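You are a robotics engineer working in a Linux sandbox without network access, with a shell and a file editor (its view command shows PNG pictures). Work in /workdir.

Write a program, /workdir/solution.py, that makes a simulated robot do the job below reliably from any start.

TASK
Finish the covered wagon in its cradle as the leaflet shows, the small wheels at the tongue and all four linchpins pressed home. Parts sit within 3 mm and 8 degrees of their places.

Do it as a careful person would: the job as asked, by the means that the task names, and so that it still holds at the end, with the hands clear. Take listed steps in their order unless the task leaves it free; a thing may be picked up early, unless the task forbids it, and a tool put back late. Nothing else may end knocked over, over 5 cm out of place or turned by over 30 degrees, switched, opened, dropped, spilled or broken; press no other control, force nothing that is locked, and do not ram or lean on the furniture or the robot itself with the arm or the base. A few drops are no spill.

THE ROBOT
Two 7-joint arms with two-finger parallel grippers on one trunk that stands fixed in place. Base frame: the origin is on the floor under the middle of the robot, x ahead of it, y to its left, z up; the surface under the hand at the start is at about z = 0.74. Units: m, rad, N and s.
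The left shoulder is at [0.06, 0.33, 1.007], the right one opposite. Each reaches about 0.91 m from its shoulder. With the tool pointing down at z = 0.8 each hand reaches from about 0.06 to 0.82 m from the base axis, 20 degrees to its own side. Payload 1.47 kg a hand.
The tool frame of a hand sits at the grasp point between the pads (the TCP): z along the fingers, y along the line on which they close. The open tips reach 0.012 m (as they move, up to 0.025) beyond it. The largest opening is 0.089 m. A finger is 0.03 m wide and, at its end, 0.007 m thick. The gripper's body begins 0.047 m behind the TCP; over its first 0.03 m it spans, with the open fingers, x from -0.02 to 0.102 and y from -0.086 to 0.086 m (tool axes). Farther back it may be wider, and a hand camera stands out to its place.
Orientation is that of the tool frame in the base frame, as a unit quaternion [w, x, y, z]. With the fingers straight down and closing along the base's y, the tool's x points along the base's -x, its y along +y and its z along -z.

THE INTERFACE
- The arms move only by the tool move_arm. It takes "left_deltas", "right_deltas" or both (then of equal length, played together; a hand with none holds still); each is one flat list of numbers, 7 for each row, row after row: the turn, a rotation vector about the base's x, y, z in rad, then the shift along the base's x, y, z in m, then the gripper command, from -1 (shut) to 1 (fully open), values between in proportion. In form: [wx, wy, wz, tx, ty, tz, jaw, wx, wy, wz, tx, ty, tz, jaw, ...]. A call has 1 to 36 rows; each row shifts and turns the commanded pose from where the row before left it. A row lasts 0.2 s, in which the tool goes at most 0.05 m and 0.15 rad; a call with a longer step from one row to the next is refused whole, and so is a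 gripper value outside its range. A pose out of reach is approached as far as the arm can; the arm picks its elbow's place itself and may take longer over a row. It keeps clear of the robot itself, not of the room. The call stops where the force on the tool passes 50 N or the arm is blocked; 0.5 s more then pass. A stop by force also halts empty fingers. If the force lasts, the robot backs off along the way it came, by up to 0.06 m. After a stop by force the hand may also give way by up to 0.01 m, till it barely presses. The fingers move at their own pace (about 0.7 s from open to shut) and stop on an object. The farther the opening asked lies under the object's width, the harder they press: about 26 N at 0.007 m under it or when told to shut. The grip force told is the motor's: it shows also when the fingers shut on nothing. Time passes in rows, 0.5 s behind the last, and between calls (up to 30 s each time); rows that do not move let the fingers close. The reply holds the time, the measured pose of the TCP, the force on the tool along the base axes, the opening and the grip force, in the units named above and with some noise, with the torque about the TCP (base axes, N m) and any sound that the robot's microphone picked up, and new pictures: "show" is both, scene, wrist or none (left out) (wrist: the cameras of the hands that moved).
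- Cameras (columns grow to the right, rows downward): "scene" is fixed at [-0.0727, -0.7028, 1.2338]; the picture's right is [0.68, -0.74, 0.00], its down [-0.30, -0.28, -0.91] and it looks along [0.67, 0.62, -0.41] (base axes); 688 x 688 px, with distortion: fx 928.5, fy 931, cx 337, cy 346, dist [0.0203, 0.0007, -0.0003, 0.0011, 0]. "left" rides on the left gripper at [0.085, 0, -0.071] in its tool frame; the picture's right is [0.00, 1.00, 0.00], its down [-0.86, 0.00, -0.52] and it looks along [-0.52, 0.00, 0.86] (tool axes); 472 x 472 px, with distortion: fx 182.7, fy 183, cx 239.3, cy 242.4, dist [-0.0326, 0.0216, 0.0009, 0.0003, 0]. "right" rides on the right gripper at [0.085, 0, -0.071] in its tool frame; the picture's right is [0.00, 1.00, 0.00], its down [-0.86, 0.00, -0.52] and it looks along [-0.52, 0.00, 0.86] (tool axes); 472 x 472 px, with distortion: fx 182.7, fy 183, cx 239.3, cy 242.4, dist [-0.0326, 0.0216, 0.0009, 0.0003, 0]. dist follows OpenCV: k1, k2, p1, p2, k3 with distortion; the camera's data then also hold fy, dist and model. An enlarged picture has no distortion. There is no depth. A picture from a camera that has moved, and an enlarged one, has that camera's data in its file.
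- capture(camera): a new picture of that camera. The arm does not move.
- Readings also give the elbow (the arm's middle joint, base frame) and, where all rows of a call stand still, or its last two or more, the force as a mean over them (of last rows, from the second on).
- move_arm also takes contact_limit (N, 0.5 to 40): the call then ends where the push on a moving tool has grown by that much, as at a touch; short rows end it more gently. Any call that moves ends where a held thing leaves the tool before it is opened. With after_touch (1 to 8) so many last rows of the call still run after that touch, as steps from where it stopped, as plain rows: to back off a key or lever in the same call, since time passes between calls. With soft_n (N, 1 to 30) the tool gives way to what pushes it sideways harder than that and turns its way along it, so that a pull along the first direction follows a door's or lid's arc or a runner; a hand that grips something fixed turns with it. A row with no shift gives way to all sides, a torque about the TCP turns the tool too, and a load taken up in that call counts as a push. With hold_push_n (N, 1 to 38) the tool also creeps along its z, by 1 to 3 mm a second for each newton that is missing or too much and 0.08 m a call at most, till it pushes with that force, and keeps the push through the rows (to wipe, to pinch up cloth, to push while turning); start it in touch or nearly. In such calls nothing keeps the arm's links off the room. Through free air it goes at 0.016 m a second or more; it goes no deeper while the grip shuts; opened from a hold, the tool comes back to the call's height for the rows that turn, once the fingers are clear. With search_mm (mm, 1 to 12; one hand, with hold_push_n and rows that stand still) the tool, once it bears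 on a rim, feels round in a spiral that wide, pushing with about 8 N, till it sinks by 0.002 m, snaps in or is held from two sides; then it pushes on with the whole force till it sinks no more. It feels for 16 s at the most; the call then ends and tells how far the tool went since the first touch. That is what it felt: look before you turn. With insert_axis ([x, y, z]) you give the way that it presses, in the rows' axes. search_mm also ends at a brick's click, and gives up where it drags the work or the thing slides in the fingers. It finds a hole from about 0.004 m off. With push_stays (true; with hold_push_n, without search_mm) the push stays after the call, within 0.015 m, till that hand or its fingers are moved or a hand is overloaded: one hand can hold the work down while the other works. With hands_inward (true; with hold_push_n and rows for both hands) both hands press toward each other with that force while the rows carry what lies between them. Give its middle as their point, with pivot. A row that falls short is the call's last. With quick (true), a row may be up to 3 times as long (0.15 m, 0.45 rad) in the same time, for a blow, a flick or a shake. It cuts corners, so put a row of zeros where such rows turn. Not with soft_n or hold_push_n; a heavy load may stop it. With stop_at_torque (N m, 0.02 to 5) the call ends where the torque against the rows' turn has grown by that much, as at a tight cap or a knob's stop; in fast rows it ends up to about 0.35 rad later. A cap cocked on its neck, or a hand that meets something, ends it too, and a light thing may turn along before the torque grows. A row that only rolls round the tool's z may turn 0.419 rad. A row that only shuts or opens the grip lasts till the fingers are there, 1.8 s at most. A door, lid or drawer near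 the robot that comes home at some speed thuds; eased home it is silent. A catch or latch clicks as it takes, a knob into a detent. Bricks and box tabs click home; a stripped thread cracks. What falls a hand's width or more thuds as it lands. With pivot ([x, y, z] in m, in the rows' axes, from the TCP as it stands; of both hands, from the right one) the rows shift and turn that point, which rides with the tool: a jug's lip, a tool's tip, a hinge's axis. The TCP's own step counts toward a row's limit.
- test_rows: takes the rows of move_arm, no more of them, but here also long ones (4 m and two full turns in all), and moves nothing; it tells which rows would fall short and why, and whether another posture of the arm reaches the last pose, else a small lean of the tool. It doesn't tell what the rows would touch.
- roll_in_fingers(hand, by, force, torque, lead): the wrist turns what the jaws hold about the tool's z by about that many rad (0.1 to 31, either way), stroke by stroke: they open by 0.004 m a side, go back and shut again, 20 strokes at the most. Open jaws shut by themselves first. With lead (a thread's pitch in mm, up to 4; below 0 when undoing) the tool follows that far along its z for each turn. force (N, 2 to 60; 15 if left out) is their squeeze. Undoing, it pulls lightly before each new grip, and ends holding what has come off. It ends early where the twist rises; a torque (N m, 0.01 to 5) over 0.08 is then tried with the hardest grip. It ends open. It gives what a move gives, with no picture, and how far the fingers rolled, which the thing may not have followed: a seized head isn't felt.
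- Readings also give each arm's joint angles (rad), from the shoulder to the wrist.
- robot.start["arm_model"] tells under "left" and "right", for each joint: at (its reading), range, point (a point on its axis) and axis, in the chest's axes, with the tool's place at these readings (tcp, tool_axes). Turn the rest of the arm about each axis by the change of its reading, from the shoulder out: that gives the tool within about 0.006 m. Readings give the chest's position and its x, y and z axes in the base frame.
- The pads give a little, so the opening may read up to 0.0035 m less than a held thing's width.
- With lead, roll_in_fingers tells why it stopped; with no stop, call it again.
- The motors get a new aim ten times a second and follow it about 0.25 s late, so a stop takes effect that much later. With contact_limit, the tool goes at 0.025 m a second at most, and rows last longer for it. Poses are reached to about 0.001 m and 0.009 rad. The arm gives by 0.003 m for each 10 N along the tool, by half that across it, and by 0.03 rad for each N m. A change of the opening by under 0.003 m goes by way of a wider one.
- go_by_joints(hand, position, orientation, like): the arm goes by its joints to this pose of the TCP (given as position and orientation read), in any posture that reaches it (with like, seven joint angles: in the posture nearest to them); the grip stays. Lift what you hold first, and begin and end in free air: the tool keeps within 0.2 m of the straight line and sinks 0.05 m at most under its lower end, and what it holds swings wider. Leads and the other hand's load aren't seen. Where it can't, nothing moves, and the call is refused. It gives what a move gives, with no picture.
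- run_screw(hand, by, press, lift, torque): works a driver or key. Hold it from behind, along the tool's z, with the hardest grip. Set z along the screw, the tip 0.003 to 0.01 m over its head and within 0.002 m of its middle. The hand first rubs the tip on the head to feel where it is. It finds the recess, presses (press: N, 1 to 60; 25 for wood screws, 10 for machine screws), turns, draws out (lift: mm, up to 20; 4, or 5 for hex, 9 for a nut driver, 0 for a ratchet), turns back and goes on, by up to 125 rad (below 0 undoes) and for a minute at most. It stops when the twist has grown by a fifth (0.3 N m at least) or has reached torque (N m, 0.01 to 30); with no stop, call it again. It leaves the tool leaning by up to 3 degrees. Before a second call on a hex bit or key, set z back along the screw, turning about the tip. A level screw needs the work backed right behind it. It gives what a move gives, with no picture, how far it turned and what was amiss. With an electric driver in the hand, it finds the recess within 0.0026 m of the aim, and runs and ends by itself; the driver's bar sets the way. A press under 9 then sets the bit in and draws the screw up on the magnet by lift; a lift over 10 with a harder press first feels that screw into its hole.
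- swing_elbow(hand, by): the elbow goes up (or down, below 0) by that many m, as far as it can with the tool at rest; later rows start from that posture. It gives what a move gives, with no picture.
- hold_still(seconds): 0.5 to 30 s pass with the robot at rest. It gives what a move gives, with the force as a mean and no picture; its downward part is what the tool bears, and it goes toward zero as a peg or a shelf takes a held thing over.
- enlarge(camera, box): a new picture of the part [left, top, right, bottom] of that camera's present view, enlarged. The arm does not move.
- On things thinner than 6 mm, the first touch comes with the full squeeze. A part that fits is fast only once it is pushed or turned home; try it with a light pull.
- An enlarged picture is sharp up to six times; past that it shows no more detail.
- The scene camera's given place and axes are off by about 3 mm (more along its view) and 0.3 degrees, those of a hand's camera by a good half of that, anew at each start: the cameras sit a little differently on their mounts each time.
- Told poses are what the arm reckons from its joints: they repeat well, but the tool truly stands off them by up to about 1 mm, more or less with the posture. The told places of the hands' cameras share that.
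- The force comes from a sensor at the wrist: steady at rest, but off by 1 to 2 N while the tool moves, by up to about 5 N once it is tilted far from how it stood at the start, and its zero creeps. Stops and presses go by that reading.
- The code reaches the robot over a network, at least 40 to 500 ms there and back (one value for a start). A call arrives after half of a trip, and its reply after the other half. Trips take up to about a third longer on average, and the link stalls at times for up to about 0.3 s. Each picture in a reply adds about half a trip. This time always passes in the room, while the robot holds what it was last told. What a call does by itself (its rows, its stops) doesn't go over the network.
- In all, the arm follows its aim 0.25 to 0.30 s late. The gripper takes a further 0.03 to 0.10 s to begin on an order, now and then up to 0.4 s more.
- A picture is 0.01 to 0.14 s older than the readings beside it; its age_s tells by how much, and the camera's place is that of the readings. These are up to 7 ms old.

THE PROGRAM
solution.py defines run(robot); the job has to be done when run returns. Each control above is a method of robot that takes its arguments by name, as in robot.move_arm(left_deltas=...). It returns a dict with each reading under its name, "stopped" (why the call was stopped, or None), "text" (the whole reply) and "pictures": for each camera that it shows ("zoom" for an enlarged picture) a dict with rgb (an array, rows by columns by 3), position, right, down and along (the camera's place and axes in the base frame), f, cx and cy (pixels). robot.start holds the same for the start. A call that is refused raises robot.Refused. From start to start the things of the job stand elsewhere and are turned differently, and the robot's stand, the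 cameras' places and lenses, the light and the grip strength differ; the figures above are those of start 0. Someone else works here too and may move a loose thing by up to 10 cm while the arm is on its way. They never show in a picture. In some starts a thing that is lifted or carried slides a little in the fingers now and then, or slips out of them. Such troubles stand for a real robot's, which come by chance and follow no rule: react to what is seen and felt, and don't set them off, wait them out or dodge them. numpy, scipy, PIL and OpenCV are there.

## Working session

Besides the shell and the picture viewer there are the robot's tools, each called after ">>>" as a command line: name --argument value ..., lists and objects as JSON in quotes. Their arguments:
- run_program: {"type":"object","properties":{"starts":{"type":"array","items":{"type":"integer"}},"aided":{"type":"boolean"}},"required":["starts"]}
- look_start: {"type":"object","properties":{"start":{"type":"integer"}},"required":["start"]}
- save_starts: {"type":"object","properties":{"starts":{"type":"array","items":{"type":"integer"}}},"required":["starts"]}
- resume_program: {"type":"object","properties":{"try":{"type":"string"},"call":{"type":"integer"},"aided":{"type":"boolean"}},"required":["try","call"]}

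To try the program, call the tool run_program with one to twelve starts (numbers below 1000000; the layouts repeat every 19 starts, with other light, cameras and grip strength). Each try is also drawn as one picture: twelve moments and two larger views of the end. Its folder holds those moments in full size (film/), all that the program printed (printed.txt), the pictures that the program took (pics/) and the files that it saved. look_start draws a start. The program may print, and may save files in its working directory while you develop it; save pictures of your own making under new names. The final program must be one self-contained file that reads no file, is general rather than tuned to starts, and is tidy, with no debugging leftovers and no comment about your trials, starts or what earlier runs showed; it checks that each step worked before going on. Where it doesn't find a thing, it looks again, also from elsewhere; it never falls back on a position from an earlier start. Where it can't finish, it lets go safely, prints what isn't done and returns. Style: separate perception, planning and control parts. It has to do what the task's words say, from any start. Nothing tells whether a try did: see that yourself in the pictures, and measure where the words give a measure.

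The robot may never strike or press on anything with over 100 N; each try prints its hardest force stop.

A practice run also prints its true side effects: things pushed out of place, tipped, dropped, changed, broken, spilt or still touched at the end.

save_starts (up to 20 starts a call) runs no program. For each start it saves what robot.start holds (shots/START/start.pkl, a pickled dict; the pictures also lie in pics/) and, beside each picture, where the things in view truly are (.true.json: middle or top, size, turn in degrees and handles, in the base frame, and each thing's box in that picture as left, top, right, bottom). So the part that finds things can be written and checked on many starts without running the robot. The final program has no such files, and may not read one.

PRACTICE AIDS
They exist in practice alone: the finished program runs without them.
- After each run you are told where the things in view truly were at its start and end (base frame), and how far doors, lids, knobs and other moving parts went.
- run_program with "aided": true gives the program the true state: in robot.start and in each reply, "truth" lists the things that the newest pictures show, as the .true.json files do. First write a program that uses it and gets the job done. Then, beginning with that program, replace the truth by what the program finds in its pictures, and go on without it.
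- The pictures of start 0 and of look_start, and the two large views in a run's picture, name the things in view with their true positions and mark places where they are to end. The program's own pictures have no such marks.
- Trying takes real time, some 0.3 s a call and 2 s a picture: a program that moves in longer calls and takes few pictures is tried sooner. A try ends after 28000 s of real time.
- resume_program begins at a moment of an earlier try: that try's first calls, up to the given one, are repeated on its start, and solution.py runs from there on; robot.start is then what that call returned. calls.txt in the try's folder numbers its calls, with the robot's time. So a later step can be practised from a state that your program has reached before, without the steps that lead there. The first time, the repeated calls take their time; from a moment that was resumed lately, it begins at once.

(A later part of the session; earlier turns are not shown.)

```bash
cd /workdir; cat src/c_perception.py
```

```text
# ======================================================================================
# Perception
# ======================================================================================

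LEAST_MERIT, SURE_MERIT = 0.3, 0.45      # for a part to count as seen, and for the search for it to end


def camera_pose(picture):
    axes = np.transpose([picture[key] for key in ("right", "down", "along")])
    return frame(Rotation.from_matrix(axes).as_matrix(), picture["position"])


def ramp(value, low, high):
    return np.clip((value - low) / (high - low), 0, 1)


def paint_maps(rgb, white):
    """How much each pixel looks like each paint: 1 if it surely does, 0.5 if it may be that paint in shade."""
    light = np.log(np.minimum(rgb / white, 255 / white.max()) + 6).astype(np.float32)
    a, b, level = light[..., 0] - light[..., 1], light[..., 1] - light[..., 2], light.max(2)
    shade = 0.5 * ramp(level - np.percentile(level, 85), -1.1, -1.6)
    red = ramp(a - 1.5 * b, 0.2, 0.45)
    ivory = ramp(a + 2 * b, 0.05, 0.14) * ramp(a, 0.17, 0.12) * ramp(a, -0.1, -0.03) * ramp(b, 0.5, 0.35)
    glare = ramp(rgb.min(2), 220, 240) * (0.5 + 0.5 * ramp(level - np.median(level), 0.1, 0.25))
    return {"red": np.maximum(red, shade),
            "yellow": ramp(b - a, 0.3, 0.5) * ramp(b, 0.45, 0.7) * ramp(a, -0.15, -0.05),
            "green": np.maximum(ramp(a, -0.08, -0.18) * ramp(b, -0.03, 0.07), 0.6 * shade),
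            "blue": ramp(a + b, -0.25, -0.5) * ramp(b, -0.05, -0.15),
            "brown": np.maximum(ramp(a, 0.28, 0.38) * ramp(a - b, -0.13, -0.04) * (1 - red), shade),
            "tan": ramp(a + b, 0.15, 0.3) * ramp(a, 0.05, 0.12),
            "cream": np.maximum(ivory * ramp(shade, 0.3, 0), glare)}


class View:
    """One picture of a hand's camera, with the gripper that stands in its way."""

    def __init__(self, picture, tool, mount, opening, white):
        self.camera = tool @ mount
        self.eye, self.focal = self.camera[:3, 3], picture["f"]
        self.lens = np.array([[self.focal, 0, picture["cx"]], [0, self.focal, picture["cy"]], [0, 0, 1]])
        self.matrix = self.lens @ inverse(self.camera)[:3]
        self.gripper = (gripper_shape(round(opening, 4)), tool)
        self.raw, self.size, self.white = picture["rgb"], len(picture["rgb"]), white
        rgb = self.smoothed()
        gx, gy = (cv2.Scharr(rgb, -1, *order, scale=1 / 32) for order in ((1, 0), (0, 1)))
        level = cv2.dilate(rgb.max(2), np.ones((9, 9), np.uint8)) + 15
        self.structure = np.dstack([(a * b).mean(2) / level ** 2 for a, b in ((gx, gx), (gx, gy), (gy, gy))])

    def smoothed(self):
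        return cv2.GaussianBlur(self.raw.astype(np.float32), (0, 0), 0.8)

    def _paints(self):
        return {name: np.uint8(250 * share + 0.5) for name, share in paint_maps(self.smoothed(), self.white).items()}

    def paint(self, name):
        """A map (0 to 1) of how much each pixel looks like this paint."""
        return self._paints[name] / np.float32(250)

    def project(self, points):
        """Pixels and depths of points."""
        seen = points @ self.matrix[:, :3].T + self.matrix[:, 3]
        depth = np.maximum(seen[..., 2], 1e-3)
        return seen[..., :2] / depth[..., None], depth

    def sample(self, image, points, outside):
        """The values of a map of this view where the rows of points show."""
        pixels = self.project(np.atleast_2d(points))[0].astype(np.float32)
        pixels = pixels if pixels.ndim > 2 else pixels[None]
        return cv2.remap(image, pixels, None, cv2.INTER_LINEAR, borderValue=outside)

    def uncovered(self, screens):
        """A map that is 1 where neither the gripper nor a screen covers the picture."""
        free = np.ones((self.size, self.size), np.uint8)
        for shape, pose in (self.gripper, *screens):
            for corners in shape.solids:
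                pixels, depth = self.project(apply(pose, corners))
                if (depth > 0.01).sum() > 2:
                    hull = cv2.convexHull(pixels[depth > 0.01].clip(-9999, 9999).astype(np.int32))
                    cv2.fillConvexPoly(free, hull, 0)
        return cv2.erode(free, np.ones((7, 7), np.uint8))

    def over_table(self, low, high):
        """A map that is 1 where the camera looks toward this rectangle of the table."""
        plane = np.array([[high[0] - low[0], 0, low[0]], [0, high[1] - low[1], low[1]], [0, 0, TABLE], [0, 0, 1]])
        v, u = np.mgrid[:self.size, :self.size]
        x, y, w = np.moveaxis(np.dstack([u, v, np.ones_like(u)]) @ inverse(self.matrix @ plane).T, 2, 0)
        return ((x > 0) & (x < w) & (y > 0) & (y < w)).astype(np.float32)

    def shows(self, points, screens=()):
        """Which points lie in the picture and behind none of the screens, given as (shape, pose)."""
        pixels = self.project(points)[0]
        shown = ((pixels > 2) & (pixels < self.size - 3)).all(1)
        for shape, pose in screens:
            back = inverse(pose)
            shown[shown] = ~shape.hides(apply(back, points[shown]), apply(back, self.eye))
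        return shown

    def edge_strength(self, direction):
        """A map (0 to 1) of the edges whose normal has this direction."""
        c, s = np.cos(direction), np.sin(direction)
        across = self.structure @ np.float32([c * c, 2 * c * s, s * s])
        energy = np.maximum(0, across - 8 * (self.structure[..., 0] + self.structure[..., 2] - across))
        return (energy / (energy + 0.03 ** 2)) ** 2

    def crossings(self, pixels, normals, reach):
        """Offsets and strengths (0 to 1) of the edges that cross each line through a pixel along its normal."""
        steps = np.arange(-reach - 1, reach + 2)
        grid = (pixels[:, None] + steps[:, None] * normals[:, None]).astype(np.float32)
        xx, xy, yy = np.moveaxis(cv2.remap(self.structure, grid, None, cv2.INTER_LINEAR), 2, 0)
        across = xx * normals[:, :1] ** 2 + 2 * xy * normals[:, :1] * normals[:, 1:] + yy * normals[:, 1:] ** 2
        slope = np.sqrt(np.maximum(across, 0))
        before, here, after = slope[:, :-2], slope[:, 1:-1], slope[:, 2:]
        energy = np.maximum(0, across - 4 * (xx + yy - across))[:, 1:-1] * ((here >= before) & (here > after))
        nudge = np.clip((after - before) / np.maximum(4 * here - 2 * before - 2 * after, 1e-9), -0.5, 0.5)
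        return steps[1:-1] + nudge, energy / (energy + 0.03 ** 2)


class Edges:
    """The edges that a shape should show in a view, and the edges that the picture has near them."""

    def __init__(self, shape, pose, view, screens, reach):
        index = shape.edges_seen(apply(inverse(pose), view.eye))
        self.scale = view.focal / view.project(apply(pose, shape.middle))[1]
        stride = max(1, int(2 / (shape.spacing * self.scale)), len(index) // 900)
        index = index[::stride]
        if shape is not view.gripper[0]:
            screens = [*screens, view.gripper]
        index = index[view.shows(apply(pose, shape.points[index]), screens)]
        points = apply(pose, shape.points[index])
        self.pixels, depth = view.project(points)
        rates = (view.matrix[:2, :3] - self.pixels[:, :, None] * view.matrix[2, :3]) / depth[:, None, None]
        along = (rates @ (shape.tangents[index] @ pose[:3, :3].T)[:, :, None])[..., 0]
        self.normals = normals = unit(along[:, ::-1] * (1, -1))
        self.lengths = shape.weights[index] * shape.spacing * stride * np.linalg.norm(along, axis=1) / self.scale
        by_shift = (normals[:, None] @ rates)[:, 0]
        self.rates = np.hstack([by_shift, np.cross(points - apply(pose, shape.middle), by_shift)])
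        self.offsets = self.strengths = np.zeros((0, 1))
        if len(index) and reach:
            self.offsets, self.strengths = view.crossings(self.pixels, normals, int(min(reach * self.scale, 80)) + 2)

    def matches(self, motion, blur):
        """For each edge point after the motion: how well it is met, its miss, and the miss to be expected."""
        sigma = np.hypot(blur * self.scale, 0.6)
        misses = self.offsets - (self.rates @ motion)[:, None]
        votes = self.strengths ** 2 * np.exp(-0.5 * (misses / sigma) ** 2)
        return votes.max(1), (votes * misses).sum(1) / (votes.sum(1) + 1e-9), sigma


class Fit:
    """Where a shape was found: its pose, the share of its edges that were met, and their length."""

    def __init__(self, pose, support, length):
        self.pose, self.support, self.length = pose, support, length


def leeway(shifts, turns, axes=np.eye(3), pivot=(0, 0, 0)):
    """Stiffness that ties a fit to its first guess.

    The spreads (mm, degrees) hold along the given axes, for a pivot at this offset from the shape's middle.
    """
    spreads = np.r_[np.ones(3) * shifts * MM, np.ones(3) * turns * DEG]
    lever = np.block([[axes.T, axes.T @ np.cross(pivot, np.eye(3))], [np.zeros((3, 3)), axes.T]])
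    return lever.T @ np.diag(spreads ** -2.0) @ lever


def fit(shape, guess, views, stiffness, reach, finest, screens=(), start=None):
    """Moves a shape until its edges lie on those of the pictures, looking ever less far for them."""
    pose = guess if start is None else start
    levels = max(2, int(np.log(reach / finest) / np.log(1.7)) + 2)
    for blur in np.geomspace(reach, finest, levels):
        sets = [Edges(shape, pose, view, screens, 3 * blur) for view in views]
        middle = apply(pose, shape.middle)
        strayed = np.r_[middle - apply(guess, shape.middle), rotation_between(guess, pose)]
        motion = np.zeros(6)
        for _ in range(5):
            curvature, pull = stiffness.copy(), -stiffness @ (strayed + motion)
            for edges in sets:
                met, miss, sigma = edges.matches(motion, blur)
                weights = edges.lengths / 0.003 * met / sigma ** 2
                curvature += edges.rates.T @ (edges.rates * weights[:, None])
                pull += edges.rates.T @ (weights * miss)
            motion += np.linalg.solve(curvature, pull)
        pose = shift(motion[:3]) @ turn_about(middle, motion[3:]) @ pose
    length = sum(edges.lengths.sum() for edges in sets)
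    met = sum(edges.lengths @ edges.matches(motion, finest)[0] for edges in sets)
    return Fit(pose, met / max(length, 1e-6), length)


def camera_mount(view):
    """How the camera truly sits on the tool, from a view of the open fingers; and how well they were met."""
    shape, tool = view.gripper
    found = fit(shape, tool, [view], leeway(2, 0.15, pivot=view.eye - apply(tool, shape.middle)), 0.003, 0.0001)
    return inverse(found.pose) @ view.camera, found.support


def white_of(view):
    """The colour cast of a camera, from the grey bench ahead of its hand."""
    x, y = view.gripper[1][:2, 3]
    spots = np.array(list(itertools.product(x + np.linspace(0, 0.2, 40), y + np.linspace(-0.2, 0.3, 80), [TABLE])))
    rgb = view.sample(view.smoothed(), spots, 0)[0]
    rgb = rgb[(rgb.min(1) > 50) & (rgb.max(1) < 248) & (rgb.max(1) < 1.45 * rgb.min(1))]
    return np.median(rgb / rgb.mean(1, keepdims=True), axis=0) if len(rgb) > 20 else np.ones(3)


class Search:
    """Looks for things of one paint in several views: first for the paint itself, then for their edges."""

    CELL = 0.004

    def __init__(self, paint, views, screens=(), covers=()):
        """Screens may stand before what is sought; whatever shows on covers is not looked at."""
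        self.views, self.screens = views, list(screens)
        self.free = [view.uncovered(covers) for view in views]
        self.maps = [np.where(free > 0, view.paint(paint), np.float32(0.4)) for view, free in zip(views, self.free)]

    def spots(self, low, high, radius, count, ground=None):
        """The points of a region, over the ground, round which the views agree on most paint; the best first."""
        columns, rows = (np.subtract(high, low)[:2] / self.CELL).astype(int)
        heights = np.arange(low[2], high[2], 1.5 * self.CELL)
        votes, seen = np.zeros((2, len(heights), rows, columns), np.float32)
        for view, free, paint in zip(self.views, self.free, self.maps):
            free = free * view.over_table(low, high) if ground else free
            layers = cv2.blur(np.dstack([ramp(paint, 0.5, 1) * free, free]), (3, 3))
            for k, height in enumerate(heights):
                plane = np.array([[self.CELL, 0, low[0]], [0, self.CELL, low[1]], [0, 0, height], [0, 0, 1]])
                flat = cv2.warpPerspective(layers, view.matrix @ plane, (columns, rows),
                                           flags=cv2.INTER_LINEAR | cv2.WARP_INVERSE_MAP)
                votes[k] += flat[..., 0]
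                seen[k] += flat[..., 1]
        y, x = np.mgrid[:rows, :columns]
        if ground:
            votes *= heights[:, None, None] > ground.height(np.dstack([x, y]) * self.CELL + low[:2], 0.003) + 0.002
        votes = gaussian_filter(votes / (seen + 1), np.array([1 / 1.5, 1, 1]) * radius / 4 / self.CELL)
        best, spots = votes.max(0), []
        while len(spots) < count and best.max() > 0.02:
            j, i = np.unravel_index(best.argmax(), best.shape)
            spots.append(np.array([low[0] + i * self.CELL, low[1] + j * self.CELL, heights[votes[:, j, i].argmax()]]))
            best[np.hypot(x - i, y - j) * self.CELL < radius + self.CELL] = 0
        return spots

    def near(self, spot):
        """The views that show the spot, with their maps."""
        return [(view, paint) for view, free, paint in zip(self.views, self.free, self.maps)
                if view.sample(free, spot, 0).item() > 0.5]

    @staticmethod
    def coverage(points, poses, near):
        """The share of the points that show the paint, for each pose."""
        placed = apply(poses, points)
        return np.mean([view.sample(paint, placed, 0.4).mean(1) for view, paint in near], axis=0)

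    def slide(self, points, poses, near, step, level=False):
        """The poses shifted to where the points show most paint, and their coverage."""
        moves = np.array(list(itertools.product((0, -1, 1), (0, -1, 1), (0,) if level else (0, -1, 1))))
        for size in step * np.array([1, 1, 0.6, 0.35, 0.2]):
            tried = np.repeat(poses[:, None], len(moves), 1)
            tried[..., :3, 3] += size * moves
            scores = self.coverage(points, tried.reshape(-1, 4, 4), near).reshape(len(poses), -1)
            poses = tried[np.arange(len(poses)), scores.argmax(1)]
        return poses, scores.max(1)


def find_standing(shape, painted, search, region, radius, headings):
    """Fit of a thing that stands upright on the bench, from the points of it that show the paint sought."""
    middle = painted.mean(0)
    low, high = (np.r_[corner, TABLE + middle[2] + k * MM] for k, corner in enumerate(region))
    fits = []
    for spot in search.spots(low, high, radius, 2):
        poses = np.array([shift(spot) @ turn(heading * EZ) @ shift(-middle) for heading in headings])
        poses, scores = search.slide(painted, poses, list(zip(search.views, search.maps)), radius / 4, level=True)
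        fits += [fit(shape, pose, search.views, leeway((8, 8, 0.7), (0.2, 0.2, 5)), 0.005, 0.0005, search.screens)
                 for pose in poses[np.argsort(-scores)[:3]]]
    return max(fits, key=lambda found: found.support * found.length, default=Fit(None, 0, 0))


def find_wagon(views):
    return find_standing(BODY, BOX_RIM, Search("blue", views), ((0.3, -0.3), (0.85, 0.3)), 0.06,
                         np.arange(-24, 25, 4) * DEG)


def refine_wagon(cradle, views):
    """The pose of the untouched wagon, made exact in those views that show a good part of it."""
    views = [view for view in views if view.shows(apply(cradle, BODY.corners)).mean() > 0.3]
    return on_table(fit(BODY, cradle, views, leeway((4, 4, 0.7), (0.2, 0.2, 2)), 0.003, 0.0004, [(CRADLE, cradle)]).pose)


def find_board(side, cradle, views):
    search = Search("tan", views, covers=[(BODY, cradle), (CRADLE, cradle)])
    region = cradle[:2, 3] + np.sort([(-0.15, side * 0.15), (0.1, side * 0.42)], axis=0)
    return find_standing(BOARDS[side], BOARD_FACE, search, region, 0.14, np.arange(-30, 31, 3) * DEG)


def find_leaflet(cradle, views):
    guesses = [cradle @ shift((x, y, 0)) @ turn(heading * DEG * EZ)
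               for x in np.arange(0.14, 0.29, 0.025) for y in np.arange(-0.12, 0.07, 0.045) for heading in (-9, 0)]
    fits = [fit(LEAFLET, guess, views, leeway((20, 20, 1), (0.3, 0.3, 6)), 0.012, 0.003) for guess in guesses]
    return max(fits, key=lambda found: found.support * found.length)


class Patch:
    """A small copy of a view's paint and edges round a spot, on which a shape is tried at all shifts at once."""

    RADIUS, REACH, HALF, DIRECTIONS = 24, 28, 64, 12

    def __init__(self, view, paint, spot, radius):
        self.view, self.spot = view, spot
        self.centre, depth = view.project(spot)
        self.zoom = self.RADIUS * depth / (radius * view.focal)
        warp = np.c_[self.zoom * np.eye(2), self.HALF - self.zoom * self.centre]
        size = (2 * self.HALF + 1,) * 2
        spread = np.ones((int(1 / self.zoom) | 1,) * 2, np.uint8)
        layers = []
        for direction in np.arange(self.DIRECTIONS) * np.pi / self.DIRECTIONS:
            strength = cv2.dilate(view.edge_strength(direction), spread)
            strength = cv2.dilate(cv2.warpAffine(strength, warp, size, borderValue=0.25), np.ones((3, 3), np.uint8))
            layers.append(cv2.GaussianBlur(strength, (0, 0), 1))
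        layers.append(cv2.warpAffine(paint, warp, size, borderValue=0.4))
        self.windows = np.lib.stride_tricks.sliding_window_view(np.array(layers), (2 * self.REACH + 1,) * 2, (1, 2))

    def offsets(self, moves):
        """Where these shifts of a shape lie in a table of scores."""
        return (self.zoom * (self.view.project(self.spot + moves)[0] - self.centre) + self.REACH)[None].astype("f")

    def _scores(self, layers, pixels, weights):
        corner = np.round(self.zoom * (pixels - self.centre)).astype(int) + self.HALF - self.REACH
        x, y = corner.clip(0, self.windows.shape[1] - 1).T
        return np.tensordot((weights / max(weights.sum(), 1e-9)).astype("f"), self.windows[layers, y, x], 1)

    def edge_scores(self, edges):
        layers = np.round(np.arctan2(*edges.normals.T[::-1]) / np.pi * self.DIRECTIONS).astype(int) % self.DIRECTIONS
        return self._scores(layers, edges.pixels, edges.lengths)

    def paint_scores(self, points):
        return self._scores(-1, self.view.project(points)[0], np.ones(len(points)))


class PartSearch(Search):
    """Looks for the loose parts of one kind. The ground is the relief of all that they may lie on."""

    def __init__(self, kind, views, bench, ground):
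        covers = [(part.kind.shape, part.pose) for part in bench.on_wagon() if part.kind.paint == kind.paint]
        super().__init__(kind.paint, views, bench.things(loose=False), [(LEAFLET, bench.furniture[LEAFLET]), *covers])
        self.kind, self.ground = kind, ground

    def merit(self, found, near):
        """How well a fit explains edges and paint; a part can neither hover nor sink into the bench or beyond it."""
        points = apply(found.pose, self.kind.points)
        amiss = max(self.ground.clearance(points, 0.003), TABLE - points[:, 2].min(),
                    self.ground.sides[0] - points[:, 1].min(), points[:, 1].max() - self.ground.sides[1])
        paint = self.coverage(self.kind.painted, found.pose[None], near).item()
        return np.sqrt(found.support * paint) * min(1, found.length / 0.05) - 0.3 * ramp(amiss, 0.003, 0.012)

    def guesses(self, spot, near):
        """The likeliest poses round a spot: every attitude is tried at every shift, against edges and paint."""
        kind = self.kind
        poses = shift(spot) @ kind.attitudes
        moves = np.array(list(itertools.product(np.linspace(-0.7, 0.7, 21), repeat=3))) * kind.shape.radius
        scores, weights = np.zeros((len(poses), len(moves))), np.full((len(poses), 1), 0.1)
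        for view, paint in near:
            patch = Patch(view, paint, spot, kind.shape.radius)
            offsets = patch.offsets(moves)
            for k, pose in enumerate(poses):
                edges = Edges(kind.shape, pose, view, self.screens, 0)
                weight = edges.lengths.sum() / kind.shape.radius
                table = patch.edge_scores(edges) + 0.5 * patch.paint_scores(apply(pose, kind.painted))
                scores[k] += weight * cv2.remap(table, offsets, None, cv2.INTER_LINEAR)[0]
                weights[k] += weight
        lowest = apply(poses, kind.shape.corners)[..., 2].min(1, keepdims=True) + moves[:, 2]
        scores = scores / weights - 0.5 * ramp(TABLE - lowest, 0.003, 0.012)
        poses[:, :3, 3] += moves[scores.argmax(1)]
        return poses[np.argsort(-scores.max(1))[:6]]

    def examine(self, spot, *known):
        """The best fit of the part near a spot, and its merit; poses known from before are tried as well."""
        near = sorted(self.near(spot), key=lambda pair: distance(pair[0].eye, spot) / pair[0].focal)[:5]
        if not near:
            return None, 0
        shape, views = self.kind.shape, [view for view, _ in near]
        fits = [fit(shape, pose, views, leeway(4, 10), shape.radius / 12, 0.001, self.screens)
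                for pose in (*known, *self.guesses(spot, near))]
        return max(((found, self.merit(found, near)) for found in fits), key=lambda pair: pair[1])

    def candidates(self, low, high, count):
        """The parts that may lie at the likeliest spots of a region."""
        results = [self.examine(spot) for spot in self.spots(low, high, self.kind.shape.radius, count, self.ground)]
        return [Part(self.kind, found.pose, merit) for found, merit in results if merit > LEAST_MERIT]


def overlap(a, b):
    """Whether two parts would have to share space."""
    points = apply(inverse(a.pose) @ b.pose, b.kind.points)
    return distance(a.centre, b.centre) < 0.008 or (a.kind.shape.gap(points) < 0.001).mean() > 0.12


def hole_down(pose, views, screens, expected):
    """The pose of a barrel, turned so that its hole is where the pictures show it, else its axis is as expected."""
    spots = np.array(list(itertools.product(np.linspace(-8, 8, 33), repeat=2))) * MM
    spots = np.c_[spots, 0 * spots[:, 0]][np.hypot(*spots.T) < 0.008]
    middle = np.hypot(*spots[:, :2].T) < 0.0045
    poses = [pose, turn_about(BARREL.centre(pose), np.pi * pose[:3, 0]) @ pose]
    evidence = [0.02 * end[:3, 2] @ expected for end in poses]
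    for (k, end), view in itertools.product(enumerate(poses), views):
        facing = unit(end[:3, 3] - view.eye) @ end[:3, 2]
        if facing > 0.25 and view.shows(end[None, :3, 3], [view.gripper, *screens])[0]:
            light = view.sample(view.smoothed(), apply(end, spots), 0)[0, :, 0] + 6
            darkness = np.log(np.median(light) / np.percentile(light[middle], 20))
            evidence[k] += facing * np.log(np.median(light) / 6) * np.clip(darkness - 0.3, -0.3, 0.3)
    return poses[int(np.argmax(evidence))]


def grounded(kind, pose, ground, tolerance):
    """The pose put down on the ground, if it is that near to it."""
    gap = ground.clearance(apply(pose, kind.points), 0)
    return shift(-gap * EZ) @ pose if abs(gap) < tolerance else pose


def leaning_or_level(kind, guess, views, ground, screens):
    """The exact pose of a loose part. It is taken to lie level unless the pictures clearly show it leaning."""
    free = fit(kind.shape, guess, views, leeway(2, 4), 0.0012, 0.0002, screens)
    pose = kind.levelled(free.pose, 3 * DEG)
    level = grounded(kind, kind.levelled(pose, 22 * DEG), ground, 0.005)
    if kind.twist(pose, level) < 2 * DEG:
        return pose
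    level = fit(kind.shape, level, views, leeway((2, 2, 0.5), (0.1, 0.1, 4)), 0.002, 0.0002, screens)
    return level.pose if level.support > 0.9 * free.support else pose


def find_parts(bench, ground, views):
    """The parts that are not on the wagon yet, as many of them as the views show."""
    low, high = (bench.cradle[:3, 3] + (*corner, z) for corner, z in zip(np.transpose(BENCH), (0.006, 0.135)))
    low[0], high[0] = low[0] - 0.01, low[0] + 0.56
    wanted = {kind: sum(place.kind is kind and place not in bench.mounted for place in PLACES) for kind in KINDS}
    candidates = []
    for kind in filter(wanted.get, KINDS):
        alike = sum(count for other, count in wanted.items() if other.paint == kind.paint)
        candidates += PartSearch(kind, views, bench, ground).candidates(low, high, alike + max(4, len(views) // 4))
    parts = []
    for part, phantom in itertools.product(candidates, bench.phantoms):
        part.merit -= 0.15 * (phantom.kind is part.kind and distance(phantom.centre, part.centre) < 0.012)
    for part in sorted(candidates, key=lambda part: -part.merit):
        if wanted[part.kind] and not any(overlap(other, part) for other in bench.on_wagon() + parts):
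            wanted[part.kind] -= 1
            part.pose = part.kind.levelled(part.pose, (22 if part.kind in (PIN, BARREL) else 7) * DEG)
            if part.kind is BARREL:
                part.pose = hole_down(part.pose, views, bench.things(loose=False), EZ)
            part.pose = grounded(part.kind, part.pose, ground, 0.005)
            parts.append(part)
    return parts


def find_again(part, bench, ground, views):
    """The exact pose of a part from near, or None if it is not where it was."""
    kind = part.kind
    search = PartSearch(kind, views, bench, ground)
    search.screens = bench.things(without=[part])
    found, merit = search.examine(part.centre, part.pose)
    if merit < LEAST_MERIT or any(overlap(other, Part(kind, found.pose)) for other in bench.on_wagon()):
        return None
    pose = leaning_or_level(kind, found.pose, views, ground, search.screens)
    if kind is BARREL:
        pose = hole_down(pose, views, search.screens, part.pose[:3, 2])
    return grounded(kind, pose, ground, 0.0025)


def find_body(bench, views, screens=()):
    """The wagon's body from near; it may have shifted or tipped a little in its cradle."""
    screens = bench.things(without=[BODY]) + list(screens)

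    def fitted(guess):
        found = fit(BODY, guess, views, leeway((1.5, 1.5, 1), (1.5, 1, 0.7)), 0.002, 0.00015, screens)
        found.support *= ramp(angle(found.pose[:3, 2], EZ), 7 * DEG, 4 * DEG)      # the cradle stops it tipping
        return found

    tracked = fitted(bench.wagon)
    if tracked.support > 0.4:
        return tracked
    afresh = max((fitted(shift(0.0025 * step) @ bench.cradle) for step in (0 * EX, EX, -EX, EY, -EY)),
                 key=lambda found: found.support)
    return afresh if afresh.support > 1.15 * tracked.support + 0.03 else tracked


def find_held(bench, kind, held, view):
    """The fit of a part in the fingers, which keep it in their plane but may have let it slide or turn."""
    tool, screens = view.gripper[1], bench.things(loose=False)
    guess, axes = tool @ held, tool[:3, :3]
    firm = fit(kind.shape, guess, [view], leeway((0.4, 0.15, 0.4), (1, 1.5, 1), axes), 0.001, 0.00012, screens)
    middle = kind.centre(guess)
    across = unit(np.cross(axes[:, 1], middle - view.eye))
    starts = [shift(slide * across) @ turn_about(middle, pitch * axes[:, 1]) @ guess
              for slide in 0.0036 * np.arange(-3, 5) for pitch in (0, -0.25, 0.25)]
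    loose = leeway((2, 0.2, 3), (2, 8, 2), axes)
    slid = max((fit(kind.shape, guess, [view], loose, 0.002, 0.00012, screens, start) for start in starts),
               key=lambda found: found.support)
    return slid if slid.support > 1.15 * firm.support + 0.03 else firm


def paint_share(kind, pose, views, screens):
    """How much of the part's paint the views show where it would be seen in this pose."""
    points = apply(pose, kind.painted)
    samples = [view.sample(view.paint(kind.paint), points, 0)[0][view.shows(points, [view.gripper, *screens])]
               for view in views]
    return sum(map(np.sum, samples)) / (sum(map(len, samples)) + 1)


def find_mounted(bench, place, views):
    """The fit of a part on its peg or in its hole, or None if there is none."""
    kind, screens = place.kind, bench.things(without=[place])
    stiffness = leeway(0.4 + 3 * np.abs(place.way), 2, bench.wagon[:3, :3])
    lengths = {place.remaining(bench.mounted.get(place, place.pose)), *np.arange(0, 0.65 * place.stroke, 0.004)}
    found = max((fit(kind.shape, bench.wagon @ place.before(length), views, stiffness, 0.0015, 0.0002, screens)
                 for length in lengths), key=lambda found: found.support)
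    return found if found.support > 0.18 and paint_share(kind, found.pose, views, screens) > 0.2 else None
```

```bash
cd /workdir; cat src/d_planning.py
```

```text
# ======================================================================================
# Planning
# ======================================================================================

CARRY = TABLE + 0.06       # the hand and its load travel above this height
STEEPEST = 70 * DEG        # lean of the tool from straight down
CANT, UTMOST_CANT = 24 * DEG, 40 * DEG      # slope of the line on which the fingers close
EYE = np.array([0.085, 0, -0.071])      # about where the camera rides on the tool
PICK_GAP, RELEASE_GAP = 0.005, 0.002      # from each pad to the part
LEAD = 0.003               # a part waits this far before its hole or peg
DROPS = (0.0015, 0.005, 0.01)      # a part is let go as low over the bench as the fingers allow
DOWN = frame(np.diag([-1, 1, -1]))


def looking(position, heading=0.0, lean=0.0):
    """Tool pose with the fingers down, or leaning ahead, and the camera looking along the heading."""
    return shift(position) @ turn(heading * EZ) @ turn(-lean * EY) @ DOWN


def withdrawn(tools, length):
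    """Tool poses drawn back from what the fingers enclose: as nearly upward as the pads' plane allows."""
    closing = tools[..., :3, 1]
    poses = tools.copy()
    poses[..., :3, 3] += length * unit(EZ - closing * closing[..., 2:])
    return poses


@functools.lru_cache(maxsize=256)
def gripper_points(opening):
    """Points on the edges of the fingers and knuckles, and on the rest of the gripper."""
    solids = hand_solids(opening)
    fingers, knuckles = Shape(finger_solids(opening), spacing=0.004), Shape(solids[:2], spacing=0.008)
    return np.vstack([fingers.points, fingers.corners, knuckles.points]), cloud(solids[2:], 0.018)


def outline(opening, grasp=None):
    """Points on the gripper and on what it holds, in the tool's frame."""
    load = [apply(grasp.held[0], grasp.kind.points)] if grasp else []
    return np.vstack([*gripper_points(round(opening, 3)), *load])


class Relief:
    """Height of the things on the bench. What stays over it can come and go straight from above."""

    CELL = 0.0005

    def __init__(self, cradle, things):
        self.origin = cradle[:2, 3] + (-0.35, -0.7)
        self.heights = np.full((1600, 2800), TABLE, np.float32)
        self.sides = cradle[1, 3] + np.array(BENCH[1])
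        first, last = ((self.sides - self.origin[1]) / self.CELL).astype(int)
        self.heights[:, :first] = self.heights[:, last:] = 2 * TABLE
        self.grown = {}
        for shape, pose in things:
            for corners, planes in zip(shape.solids, shape.planes):
                self._draw(apply(pose, corners), planes @ inverse(pose))

    def _draw(self, corners, planes):
        cells = (corners[:, :2] - self.origin) / self.CELL
        low = np.clip(cells.min(0), 0, self.heights.shape).astype(int)
        high = np.clip(cells.max(0) + 2, 0, self.heights.shape).astype(int)
        if (high <= low).any():
            return
        inside = np.zeros(high - low, np.uint8)
        cv2.fillConvexPoly(inside, cv2.convexHull(np.round(cells - low).astype(np.int32)[:, ::-1].copy()), 1)
        x, y = (self.origin[k] + np.arange(low[k], high[k]) * self.CELL for k in (0, 1))
        top = np.full(inside.shape, corners[:, 2].max())
        for a, b, c, d in planes[planes[:, 2] > 0.1]:
            top = np.minimum(top, -(a * x[:, None] + b * y + d) / c)
        patch = self.heights[low[0]:high[0], low[1]:high[1]]
        np.maximum(patch, top, out=patch, where=inside > 0)

    def height(self, points, margin):
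        """The greatest height within the margin of each point."""
        if margin not in self.grown:
            step = max(1, int(margin / self.CELL / 5))
            coarse = cv2.dilate(self.heights, np.ones((step, step), np.uint8))[::step, ::step]
            size = 2 * round(margin / self.CELL / step) + 1
            disc = cv2.getStructuringElement(cv2.MORPH_ELLIPSE, (size, size))
            self.grown[margin] = cv2.dilate(np.ascontiguousarray(coarse), disc), step * self.CELL
        heights, cell = self.grown[margin]
        i, j = (np.clip((points[..., k] - self.origin[k]) / cell + 0.5, 0, heights.shape[k] - 1).astype(int)
                for k in (0, 1))
        return heights[i, j]

    def clearance(self, points, margin):
        """How far each set of points could sink before it comes within the margin of something."""
        return (points[..., 2] - self.height(points, margin)).min(-1)

    def over(self, start, goal, points):
        """Poses that take the points up, over all that lies between, and down to the goal."""
        path = np.array([blend(start, goal, part) for part in np.linspace(0, 1, 15)])
        top = (path[:, 2, 3] + np.clip(0.006 - self.clearance(apply(path, points), 0.006), 0, 0.2)).max()
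        return [shift((top - pose[2, 3]) * EZ) @ pose for pose in (start, goal)] + [goal]

    def in_sight(self, eyes, point):
        """Which of the eyes see the point over the things."""
        rays = point + unit(eyes - point)[:, None] * np.linspace(0.008, 0.09, 40)[:, None]
        return self.clearance(rays, 0) > 0

    def flat_spots(self, cradle, radius):
        """Points where there is level ground all round."""
        x, y = np.meshgrid(np.arange(-0.18, 0.13, 0.01), np.arange(-0.48, 0.49, 0.01))
        spots = apply(cradle, np.c_[x.ravel(), y.ravel(), 0 * x.ravel()])
        rim = lathe([(r * radius / MM, 0) for r in (0.4, 0.7, 1)], sides=16)
        heights = self.height(spots[:, None] + rim, 0.01)
        spots[:, 2] = heights.max(1)
        level = np.abs(self.height(spots[:, None] + rim, 0) - spots[:, 2:]).max(1) < 0.001
        return spots[level & (spots[:, 2] < TABLE + BOARD_THICKNESS + 0.001) & (np.abs(y.ravel()) > 0.1)]

    def raised(self, pose, points):
        """The pose lifted to where the points are free to travel."""
        placed = apply(pose, points)
        rise = max(0, CARRY - placed[:, 2].min(), min(0.2, 0.025 - self.clearance(placed, 0.02)))
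        return shift(rise * EZ) @ pose


class Arm:
    """Kinematics of one arm, for many postures at once."""

    TWISTS = (0.0, -0.8, 0.8)      # settings of the spare third joint

    def __init__(self, start, name):
        model = start["arm_model"][name]
        chest = frame(np.transpose(start["chest axes"]), start["chest position"])
        self.rest, self.limits = np.array(model["at"]), np.array(model["range"])
        self.points = apply(chest, model["point"])
        self.axes = unit(model["axis"] @ chest[:3, :3].T)
        self.tool = chest @ frame(Rotation.from_matrix(np.transpose(model["tool_axes"])).as_matrix(), model["tcp"])
        self.screws = np.zeros((7, 4, 4))
        for screw, point, axis in zip(self.screws, self.points, self.axes):
            screw[:3, :3], screw[:3, 3] = np.cross(np.eye(3), axis), np.cross(point, axis)

    def chain(self, joints):
        """Tool poses, and a point and the direction of each joint's axis."""
        pose = np.tile(np.eye(4), (len(joints), 1, 1))
        points, axes = [], []
        for point, axis, screw, by in zip(self.points, self.axes, self.screws, (joints - self.rest).T):
            points.append(pose[:, :3, :3] @ point + pose[:, :3, 3])
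            axes.append(pose[:, :3, :3] @ axis)
            by = by[:, None, None]
            pose = pose @ (np.eye(4) + np.sin(by) * screw + (1 - np.cos(by)) * (screw @ screw))
        return pose @ self.tool, np.stack(points, 1), np.stack(axes, 1)

    def seeds(self, poses, twist):
        ahead = poses[:, :3, 3] - 0.25 * poses[:, :3, 2] - self.points[0]
        joints = np.tile([0, 0.1, twist, 1.6, 0, 1.3, 0], (len(poses), 1))
        joints[:, 0] = np.arctan2(ahead[:, 1], ahead[:, 0]) * self.axes[0, 2] - twist
        return joints

    def solve(self, poses, joints):
        """Joints that reach the poses, found from the given ones, and whether they do."""
        joints = joints.copy()
        for _ in range(25):
            tool, points, axes = self.chain(joints)
            error = np.hstack([(poses - tool)[:, :3, 3], 0.25 * (poses - tool)[:, :3, 2]])
            if np.abs(error).max() < 1e-5:
                break
            rates = np.dstack([np.cross(axes, tool[:, None, :3, 3] - points),
                               0.25 * np.cross(axes, tool[:, None, :3, 2])])
            rates[:, (2, 6)] = 0
            step = np.linalg.solve(rates @ rates.swapaxes(1, 2) + 2e-4 * np.eye(7), rates @ error[..., None])[..., 0]
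            joints += step / np.maximum(1, 2.5 * np.abs(step).max(1, keepdims=True))
        now, wanted = tool[:, :3, 0], poses[:, :3, 0]
        joints[:, 6] += np.arctan2((np.cross(now, wanted) * axes[:, 6]).sum(1), (now * wanted).sum(1))
        joints[:, 6] = (joints[:, 6] + np.pi) % (2 * np.pi) - np.pi
        return joints, np.abs(error).max(1) < 0.001

    def strain(self, joints):
        """A cost that grows toward the joints' limits and toward postures that move badly."""
        tool, points, axes = self.chain(joints)
        rates = np.dstack([np.cross(axes, tool[:, None, :3, 3] - points), 0.25 * axes])
        agility = np.linalg.svd(rates, compute_uv=False)[:, -1]
        room = np.minimum(joints - self.limits[:, 0], self.limits[:, 1] - joints).min(1)
        cost = 3 * np.maximum(0, 0.6 - room) + 30 * np.maximum(0, 0.08 - agility) + 0.3 * np.abs(joints[:, 2])
        return np.where((room > 0.12) & (agility > 0.026), cost, np.inf)

    def links(self, joints):
        """Points along the forearm, from the elbow to the wrist, and then down the tool."""
        tool, points, _ = self.chain(joints)
        forearm = np.linspace(points[:, 3], points[:, 5], 6, axis=1)
        return np.hstack([forearm, apply(tool, np.array([[0, 0, -0.2], [0, 0, -0.1], [0.04, 0, -0.04]]))])

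    def skeleton(self, joints):
        """Points along the whole arm in one posture, from its foot on."""
        shoulder, links = self.chain(joints[None])[1][0, 1], self.links(joints[None])[0]
        return np.vstack([np.linspace((*shoulder[:2], TABLE), shoulder, 5), np.linspace(shoulder, links[0], 5), links])


class Space:
    """What one arm may do among the things on the bench and beside the other, resting arm.

    Mishaps are tool poses on the way to which something went wrong; poses like them are shunned.
    """

    def __init__(self, arm, relief, other_links, mishaps):
        self.arm, self.relief, self.other_links, self.mishaps = arm, relief, other_links, mishaps

    def room(self, joints):
        """How much the arm's links have to spare in each posture."""
        links = self.arm.links(joints)
        forearm = links[:, :6]
        beside = np.minimum(forearm[..., 1] - self.relief.sides[0], self.relief.sides[1] - forearm[..., 1])
        return np.min([self.relief.clearance(forearm, 0.07) - 0.075,
                       (beside - np.linspace(0.125, 0.08, 6)).min(1),
                       np.linalg.norm(links[:, 5:, :2] - self.arm.points[0, :2], axis=2).min(1) - 0.17,
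                       np.linalg.norm(links[:, :, None] - self.other_links, axis=3).min((1, 2)) - 0.17], axis=0)

    def postures(self, poses, rises=0.0):
        """The best joints for each pose raised by its rise, such that the arm can also sink to it; and their cost."""
        count = len(self.arm.TWISTS)
        above = poses.copy()
        above[:, 2, 3] += rises
        joints = np.vstack([self.arm.seeds(poses, twist) for twist in self.arm.TWISTS])
        cost = np.zeros(len(joints))
        for level in (poses, above):
            joints, reached = self.arm.solve(np.tile(level, (count, 1, 1)), joints)
            room = self.room(joints)
            cost = np.maximum(cost, np.where(reached & (room > 0), self.arm.strain(joints), np.inf)
                              + 20 * np.maximum(0, 0.03 - room))
        best = cost.reshape(count, -1).argmin(0) * len(poses) + np.arange(len(poses))
        return joints[best], cost[best]

    def misgivings(self, poses):
        """A cost for each pose that grows with the number of mishaps near it."""
        count = sum((np.linalg.norm((poses - mishap)[:, :3, 3], axis=1) < 0.05)
                    & (np.linalg.norm((poses - mishap)[:, :3, :3], axis=(1, 2)) < 0.7) for mishap in self.mishaps)
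        return 1.5 * count ** 2

    def can_glide(self, joints, start, *goals):
        """Whether the arm can pass at ease from its posture through some near poses."""
        if distance(start[:3, 3], goals[0][:3, 3]) > 0.15 or np.linalg.norm(rotation_between(start, goals[0])) > 0.5:
            return False
        ends, reached = self.arm.solve(np.array(goals), np.tile(joints, (len(goals), 1)))
        return bool(reached.all() and np.abs(ends - joints).max() < 1 and self.room(ends).min() > 0
                    and self.arm.strain(ends).max() < self.postures(goals[-1][None], Planner.RISE)[1][0] + 0.7)

    def route(self, start, goal, points, retreat):
        """Postures to pass through, the goal last, that keep the arm and the points on its tool clear.

        The retreat is a posture high above the bench that may serve as one of them.
        """
        def spare(postures):
            path = np.vstack([np.linspace(a, b, 16) for a, b in zip(postures, postures[1:])])
            clear = self.relief.clearance(apply(self.arm.chain(path)[0], points), 0.012) - 0.012
            return np.minimum(clear, self.room(path) + 0.015)

        routes = [[start, goal]]
        plain = np.linspace(start, goal, 3)
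        for rise, back in ((0.05, 0), (0.12, 0.05), (0.05, -0.07), (0.2, 0.12)):
            moved, reached = self.arm.solve(shift((-back, 0, rise)) @ self.arm.chain(plain)[0], plain)
            first, between, last = np.where(reached[:, None], moved, plain)
            routes += [[start, between, goal], [start, first, between, last, goal], [start, first, retreat, last, goal]]
        routes.append([start, retreat, goal])
        for postures in routes:
            spares = spare(postures)
            if spares.min() >= min(0, spares[0], spares[-1]) - 0.002:
                return [b for a, b in zip(postures, postures[1:]) if not np.array_equal(a, b)]
        return None


class Grasps:
    """Ways to hold a kind of part: its poses in the tool's frame, its widths there, and their costs."""

    SIDES = np.array([0, -4, 4, -7, 7, -9, 9, -10.5, 10.5, -12, 12, -13.5, 13.5]) * MM
    DEPTHS = np.array([3, 4.5, 6.5, 9, 13]) * MM

    def __init__(self, kind, held, widths, costs, groups):
        """The grasps of one group differ only by a small shift."""
        self.kind, self.held, self.widths, self.costs, self.groups = kind, held, widths, costs, groups

    def __getitem__(self, index):
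        return Grasps(self.kind, self.held[index], self.widths[index], self.costs[index], self.groups[index])

    @classmethod
    def single(cls, kind, held, width):
        return cls(kind, held[None], np.array([width]), np.zeros(1), np.zeros(1, int))

    @classmethod
    @functools.lru_cache(maxsize=None)
    def every(cls, kind):
        """All grasps in which the pads cover enough of a grip and pinch nothing else."""
        sides = cls.SIDES if kind.is_round else cls.SIDES[[0, 3, 4]]
        offsets = np.array([(side, 0, -depth) for side in sides for depth in cls.DEPTHS])
        rows = []
        ways = itertools.product(kind.grips, (1, -1), np.arange(0, 360, 7.5) * DEG)
        for group, ((axis, width, contact), sign, pitch) in enumerate(ways):
            if kind.is_round and (pitch > 10 * DEG if axis[2] else sign < 0):      # a twin gives the same
                continue
            tip, centre = fingertip(width), contact.mean(0)
            ahead = np.roll(axis, 1)
            held = turn(pitch * EY) @ frame([ahead, sign * axis, np.cross(ahead, sign * axis)]) @ shift(-centre)
            held = np.array([shift(offset + tip * EZ) @ held for offset in offsets])
            points = apply(held, contact)
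            inside = np.minimum(0.014 - np.abs(points[..., 0]), tip - 0.0014 - points[..., 2])
            cover = ramp(inside, -0.0005, 0.0005).mean(1)
            costs = (6 * (1 - cover) + 2 * ramp(inside, 0.005, 0).mean(1) + 30 * np.abs(offsets[:, 0])
                     + 60 * np.linalg.norm(np.cross(centre - kind.shape.middle, axis)))
            x, y, z = np.moveaxis(apply(held, kind.points), 2, 0)
            pinched = (np.abs(y) > width / 2 + 0.001) & (np.abs(x) < 0.0175) & (z < tip + 0.0015)
            fits = (cover > 0.4) & (z.min(1) > -0.04) & ~pinched.any(1)
            rows += [(pose, width, cost, group) for pose, cost in zip(held[fits], costs[fits])]
        return cls(kind, *(np.array(column) for column in zip(*rows)))

    @classmethod
    def pushing(cls, kind):
        """Ways to push a part home: the shut fingertips on a pin's head, or a finger on either side of a hub."""
        rows = []
        if kind is PIN:
            for pitch in np.arange(-3, 4) * 7.5 * DEG:
                tip = fingertip(0) + 0.0042 * abs(np.sin(pitch))
                held = shift(tip * EZ) @ turn(pitch * EY) @ DOWN @ turn(np.pi / 2 * EZ) @ shift(-0.027 * EZ)
                rows.append((held, 0.0, 0, len(rows)))
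        else:
            stances = ((0, 0.006), (15 * DEG, 0), (30 * DEG, 0))
            for side, (pitch, depth), (width, cost) in itertools.product((-1, 1), stances, ((0.016, 0), (0.019, 5))):
                facing = frame([side * EZ, side * EX, EY])
                corner = (-side * 0.016, 0, fingertip(width) - depth)
                held = shift(corner) @ turn(side * pitch * EY) @ facing @ shift(-0.007 * EZ)
                rows.append((held, width, cost, len(rows)))
        return cls(kind, *(np.array(column) for column in zip(*rows)))


class Move:
    """A carry of a part by one hand: to the wagon, where it is let go short of home, or to a perch on the bench."""

    def __init__(self, cost, part, hand, grasp, pick):
        self.cost, self.part, self.hand, self.grasp, self.pick = cost, part, hand, grasp, pick
        self.short, self.perch, self.gap = 0.0, None, PICK_GAP


def cheapest(moves):
    return min((move for move in moves if move and np.isfinite(move.cost)), key=lambda move: move.cost, default=None)


class Planner:
    """Chooses grasps that serve both where a part lies and where it has to go."""

    TIERS = ((0.004, 0.003, 0), (0.0025, 0.002, 1), (0.0012, 0.0012, 3))      # room beside, room below, cost
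    LAST_TIER = (0.0005, 0.0005, 6)
    REGRASP = 3                # cost of setting a part down and taking it again
    RISE = 0.06

    def __init__(self, bench, relief, spaces, tight):
        """The relief leaves the part out. The spaces are those of the hands, in the order of preference.

        A tight planner makes do with less room: for a part in a corner, or one that is in the fingers already.
        """
        self.bench, self.relief, self.spaces = bench, relief, spaces
        self.tiers, self.cant = (self.TIERS + (self.LAST_TIER,), UTMOST_CANT) if tight else (self.TIERS, CANT)

    def _crowding(self, tools, width, gap):
        """The cost of the narrowness round the gripper at each tool pose."""
        fingers, rest = gripper_points(round(width + 2 * gap, 3))
        tips = np.vstack([*finger_solids(width), *finger_solids(width + 2 * gap)])
        fingers = np.vstack([fingers, tips])
        costs = np.full(len(tools), np.inf)
        least = self.tiers[-1][0]
        passed = np.flatnonzero(self.relief.clearance(apply(tools, tips), least) > least)
        for chunk in np.array_split(passed, len(passed) // 2000 + 1):
            chunk = chunk[self.relief.clearance(apply(tools[chunk], rest), 0.01 + 2 * least) > 0.003 + 2 * least]
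            placed = apply(tools[chunk], fingers)
            for beside, below, cost in self.tiers:
                clear = self.relief.clearance(placed, beside) > below
                costs[chunk[clear]] = cost
                chunk, placed = chunk[~clear], placed[~clear]
        return costs

    def options(self, grasps, pose, gap=PICK_GAP, entry=None):
        """For each hand, the cost and the best tool pose of each grasp on a part in this pose.

        The entry is the shift from this pose to where the part starts onto the wagon.
        """
        count = len(grasps.kind.twins)
        tools = ((pose @ grasps.kind.twins)[None] @ inverse(grasps.held)[:, None]).reshape(-1, 4, 4)
        lean, cant = np.arccos(np.clip(-tools[:, 2, 2], -1, 1)), np.arcsin(np.minimum(1, np.abs(tools[:, 2, 1])))
        allowed = (lean < STEEPEST) & (cant < self.cant)
        costs = np.where(allowed, 2 * lean ** 2 + 5 * cant, np.inf)
        for width in np.unique(grasps.widths):
            chosen = np.flatnonzero(allowed & (np.repeat(grasps.widths, count) == width))
            crowding = self._crowding(tools[chosen], width, gap)
            canted = cant[chosen] > 3 * DEG
            drawn_back = withdrawn(tools[chosen[canted]], 0.02)
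            crowding[canted] = np.maximum(crowding[canted], self._crowding(drawn_back, width, gap))
            if entry is not None and np.hypot(*entry[:2]) > 0.003:
                crowding = np.maximum(crowding, self._crowding(shift(entry) @ tools[chosen], width, gap))
            costs[chosen] += crowding
        chosen = np.flatnonzero(np.isfinite(costs))
        groups = (grasps.groups[:, None] * count + np.arange(count)).ravel()[chosen]
        _, first, member = np.unique(groups, return_index=True, return_inverse=True)
        samples = tools[chosen[first]]
        results = {}
        for rank, (hand, space) in enumerate(self.spaces.items()):
            total = costs.copy()
            if len(chosen):
                extra = space.postures(samples, self.RISE)[1] + space.misgivings(samples) + 0.3 * rank
                if entry is not None:
                    extra += 1.5 * ~self.relief.in_sight(apply(samples, EYE[None])[:, 0], pose[:3, 3] + entry)
                total[chosen] += extra[member]
            best = total.reshape(-1, count).argmin(1) + count * np.arange(len(grasps.held))
            results[hand] = total[best], tools[best]
        return results

    def nearest(self, grasp, pose, tool, gap):
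        """The tool pose for a single grasp on a part in this pose that is turned least from a given one.

        None if it is turned much or too crowded.
        """
        tools = pose @ grasp.kind.twins @ inverse(grasp.held[0])
        cosines = (np.einsum("nij,ij->n", tools[:, :3, :3], tool[:3, :3]) - 1) / 2
        best = tools[cosines.argmax()]
        usable = cosines.max() > np.cos(20 * DEG) and np.isfinite(self._crowding(best[None], grasp.widths[0], gap)[0])
        return best if usable else None

    def onto(self, grasps, place, short):
        """The options for putting the part on the wagon."""
        entry = -self.bench.wagon[:3, :3] @ place.way * (place.stroke - short + LEAD)
        return self.options(grasps, self.bench.wagon @ place.before(short), RELEASE_GAP, entry)

    def push(self, place, short):
        """The best way to push a part home; its pick is the tool pose at the end of the push."""
        pushes = Grasps.pushing(place.kind)
        entry = -self.bench.wagon[:3, :3] @ place.way * (short + LEAD)
        options = self.options(pushes, self.bench.wagon @ place.pose, 0, entry)
        return self._carry(None, pushes, options, options)

    def _carry(self, part, grasps, starts, ends):
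        """The cheapest move between two sets of options, or None."""
        moves = []
        for hand in self.spaces if len(grasps.held) else ():
            costs = grasps.costs + starts[hand][0] + ends[hand][0]
            best = costs.argmin()
            moves.append(Move(costs[best], part, hand, grasps[[best]], starts[hand][1][best]))
        return cheapest(moves)

    @staticmethod
    def _usable(grasps, options):
        """The grasps that some hand can use, with their options."""
        usable = np.flatnonzero(np.isfinite([costs for costs, _ in options.values()]).any(0))
        return grasps[usable], {hand: (costs[usable], tools[usable]) for hand, (costs, tools) in options.items()}

    def direct(self, part, place):
        """The best move of the part to its place, or None."""
        every = Grasps.every(part.kind)
        grasps, starts = self._usable(every, self.options(every, part.pose))
        moves = []
        for extra, short in enumerate(place.shorts if len(grasps.held) else ()):
            move = self._carry(part, grasps, starts, self.onto(grasps, place, short))
            if move:
                move.cost, move.short = move.cost + 2 * extra, short
                moves.append(move)
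        return cheapest(moves)

    def perches(self, kind, near, drop, ups):
        """Poses in which a part could be let go, this high over some free spots near a point."""
        spots, cradle = [], self.bench.cradle
        home = (near + (0.5, 0, TABLE)) / 2
        for room in (0.03, 0.015, 0.005):
            flat = self.relief.flat_spots(cradle, kind.shape.radius + room)
            for spot in sorted(flat, key=lambda spot: distance(spot, home)):
                if len(spots) < 3 and all(distance(spot, other) > 0.12 for other in spots):
                    spots.append(spot)
        poses = []
        for spot, up, heading in itertools.product(spots, ups, np.arange(0, 360, 45) * DEG):
            pose = kind.resting(up, spot + drop * EZ, heading)
            if all(distance(pose[:3, 3], other[:3, 3]) > 0.09 or kind.twist(pose, other) > 0.1 for other in poses):
                poses.append(pose)
        return poses

    def _perchings(self, part, grasps, starts, drop, ups):
        """The best move to each of the perches that the grasps can serve."""
        for pose in self.perches(part.kind, part.centre, drop, ups) if len(grasps.held) else ():
            move = self._carry(part, grasps, starts, self.options(grasps, pose, RELEASE_GAP))
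            if move:
                move.perch = pose
                yield move

    def detour(self, part, place):
        """The best move to a perch from which the part can go to its place, or None."""
        every = Grasps.every(part.kind)
        first, starts = self._usable(every, self.options(every, part.pose))
        second, ends = self._usable(every, self.onto(every, place, place.shorts[-1]))
        for drop in DROPS if len(second.held) else ():
            moves = list(self._perchings(part, first, starts, drop, part.kind.steady))
            for move in moves:
                onward = self._carry(part, second, self.options(second, shift(-drop * EZ) @ move.perch), ends)
                move.cost += onward.cost + self.REGRASP if onward else np.inf
            if cheapest(moves):
                return cheapest(moves)
        return None

    def rescue(self, part):
        """The best move that gets a part out of a corner and onto as good a side as can be, or None."""
        every = Grasps.every(part.kind)
        grasps, starts = self._usable(every, self.options(every, part.pose, RELEASE_GAP))
        for up, drop in itertools.product(part.kind.rests, DROPS):
            move = cheapest(self._perchings(part, grasps, starts, drop, [up]))
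            if move:
                move.gap = RELEASE_GAP
                return move
        return None

    def letting_go(self, hand, grasp, pose, tool):
        """The tool pose in which to let go of a held part.

        That is in the given pose if it can be, else on a free spot: lying well, or at least as the tool now holds it.
        """
        kind, as_held = grasp.kind, [(tool @ grasp.held[0])[2, :3]]
        choices = itertools.chain([[shift(rise * EZ) @ pose] for rise in (0, 0.0015, 0.004)],
                                  (self.perches(kind, kind.centre(pose), drop, ups)
                                   for ups in (kind.steady, kind.rests, as_held) for drop in DROPS))
        for poses in choices:
            options = [self.options(grasp, pose, RELEASE_GAP)[hand] for pose in poses]
            costs, tools = min(options, key=lambda option: option[0][0], default=([np.inf], None))
            if np.isfinite(costs[0]):
                return tools[0]
        return None
```

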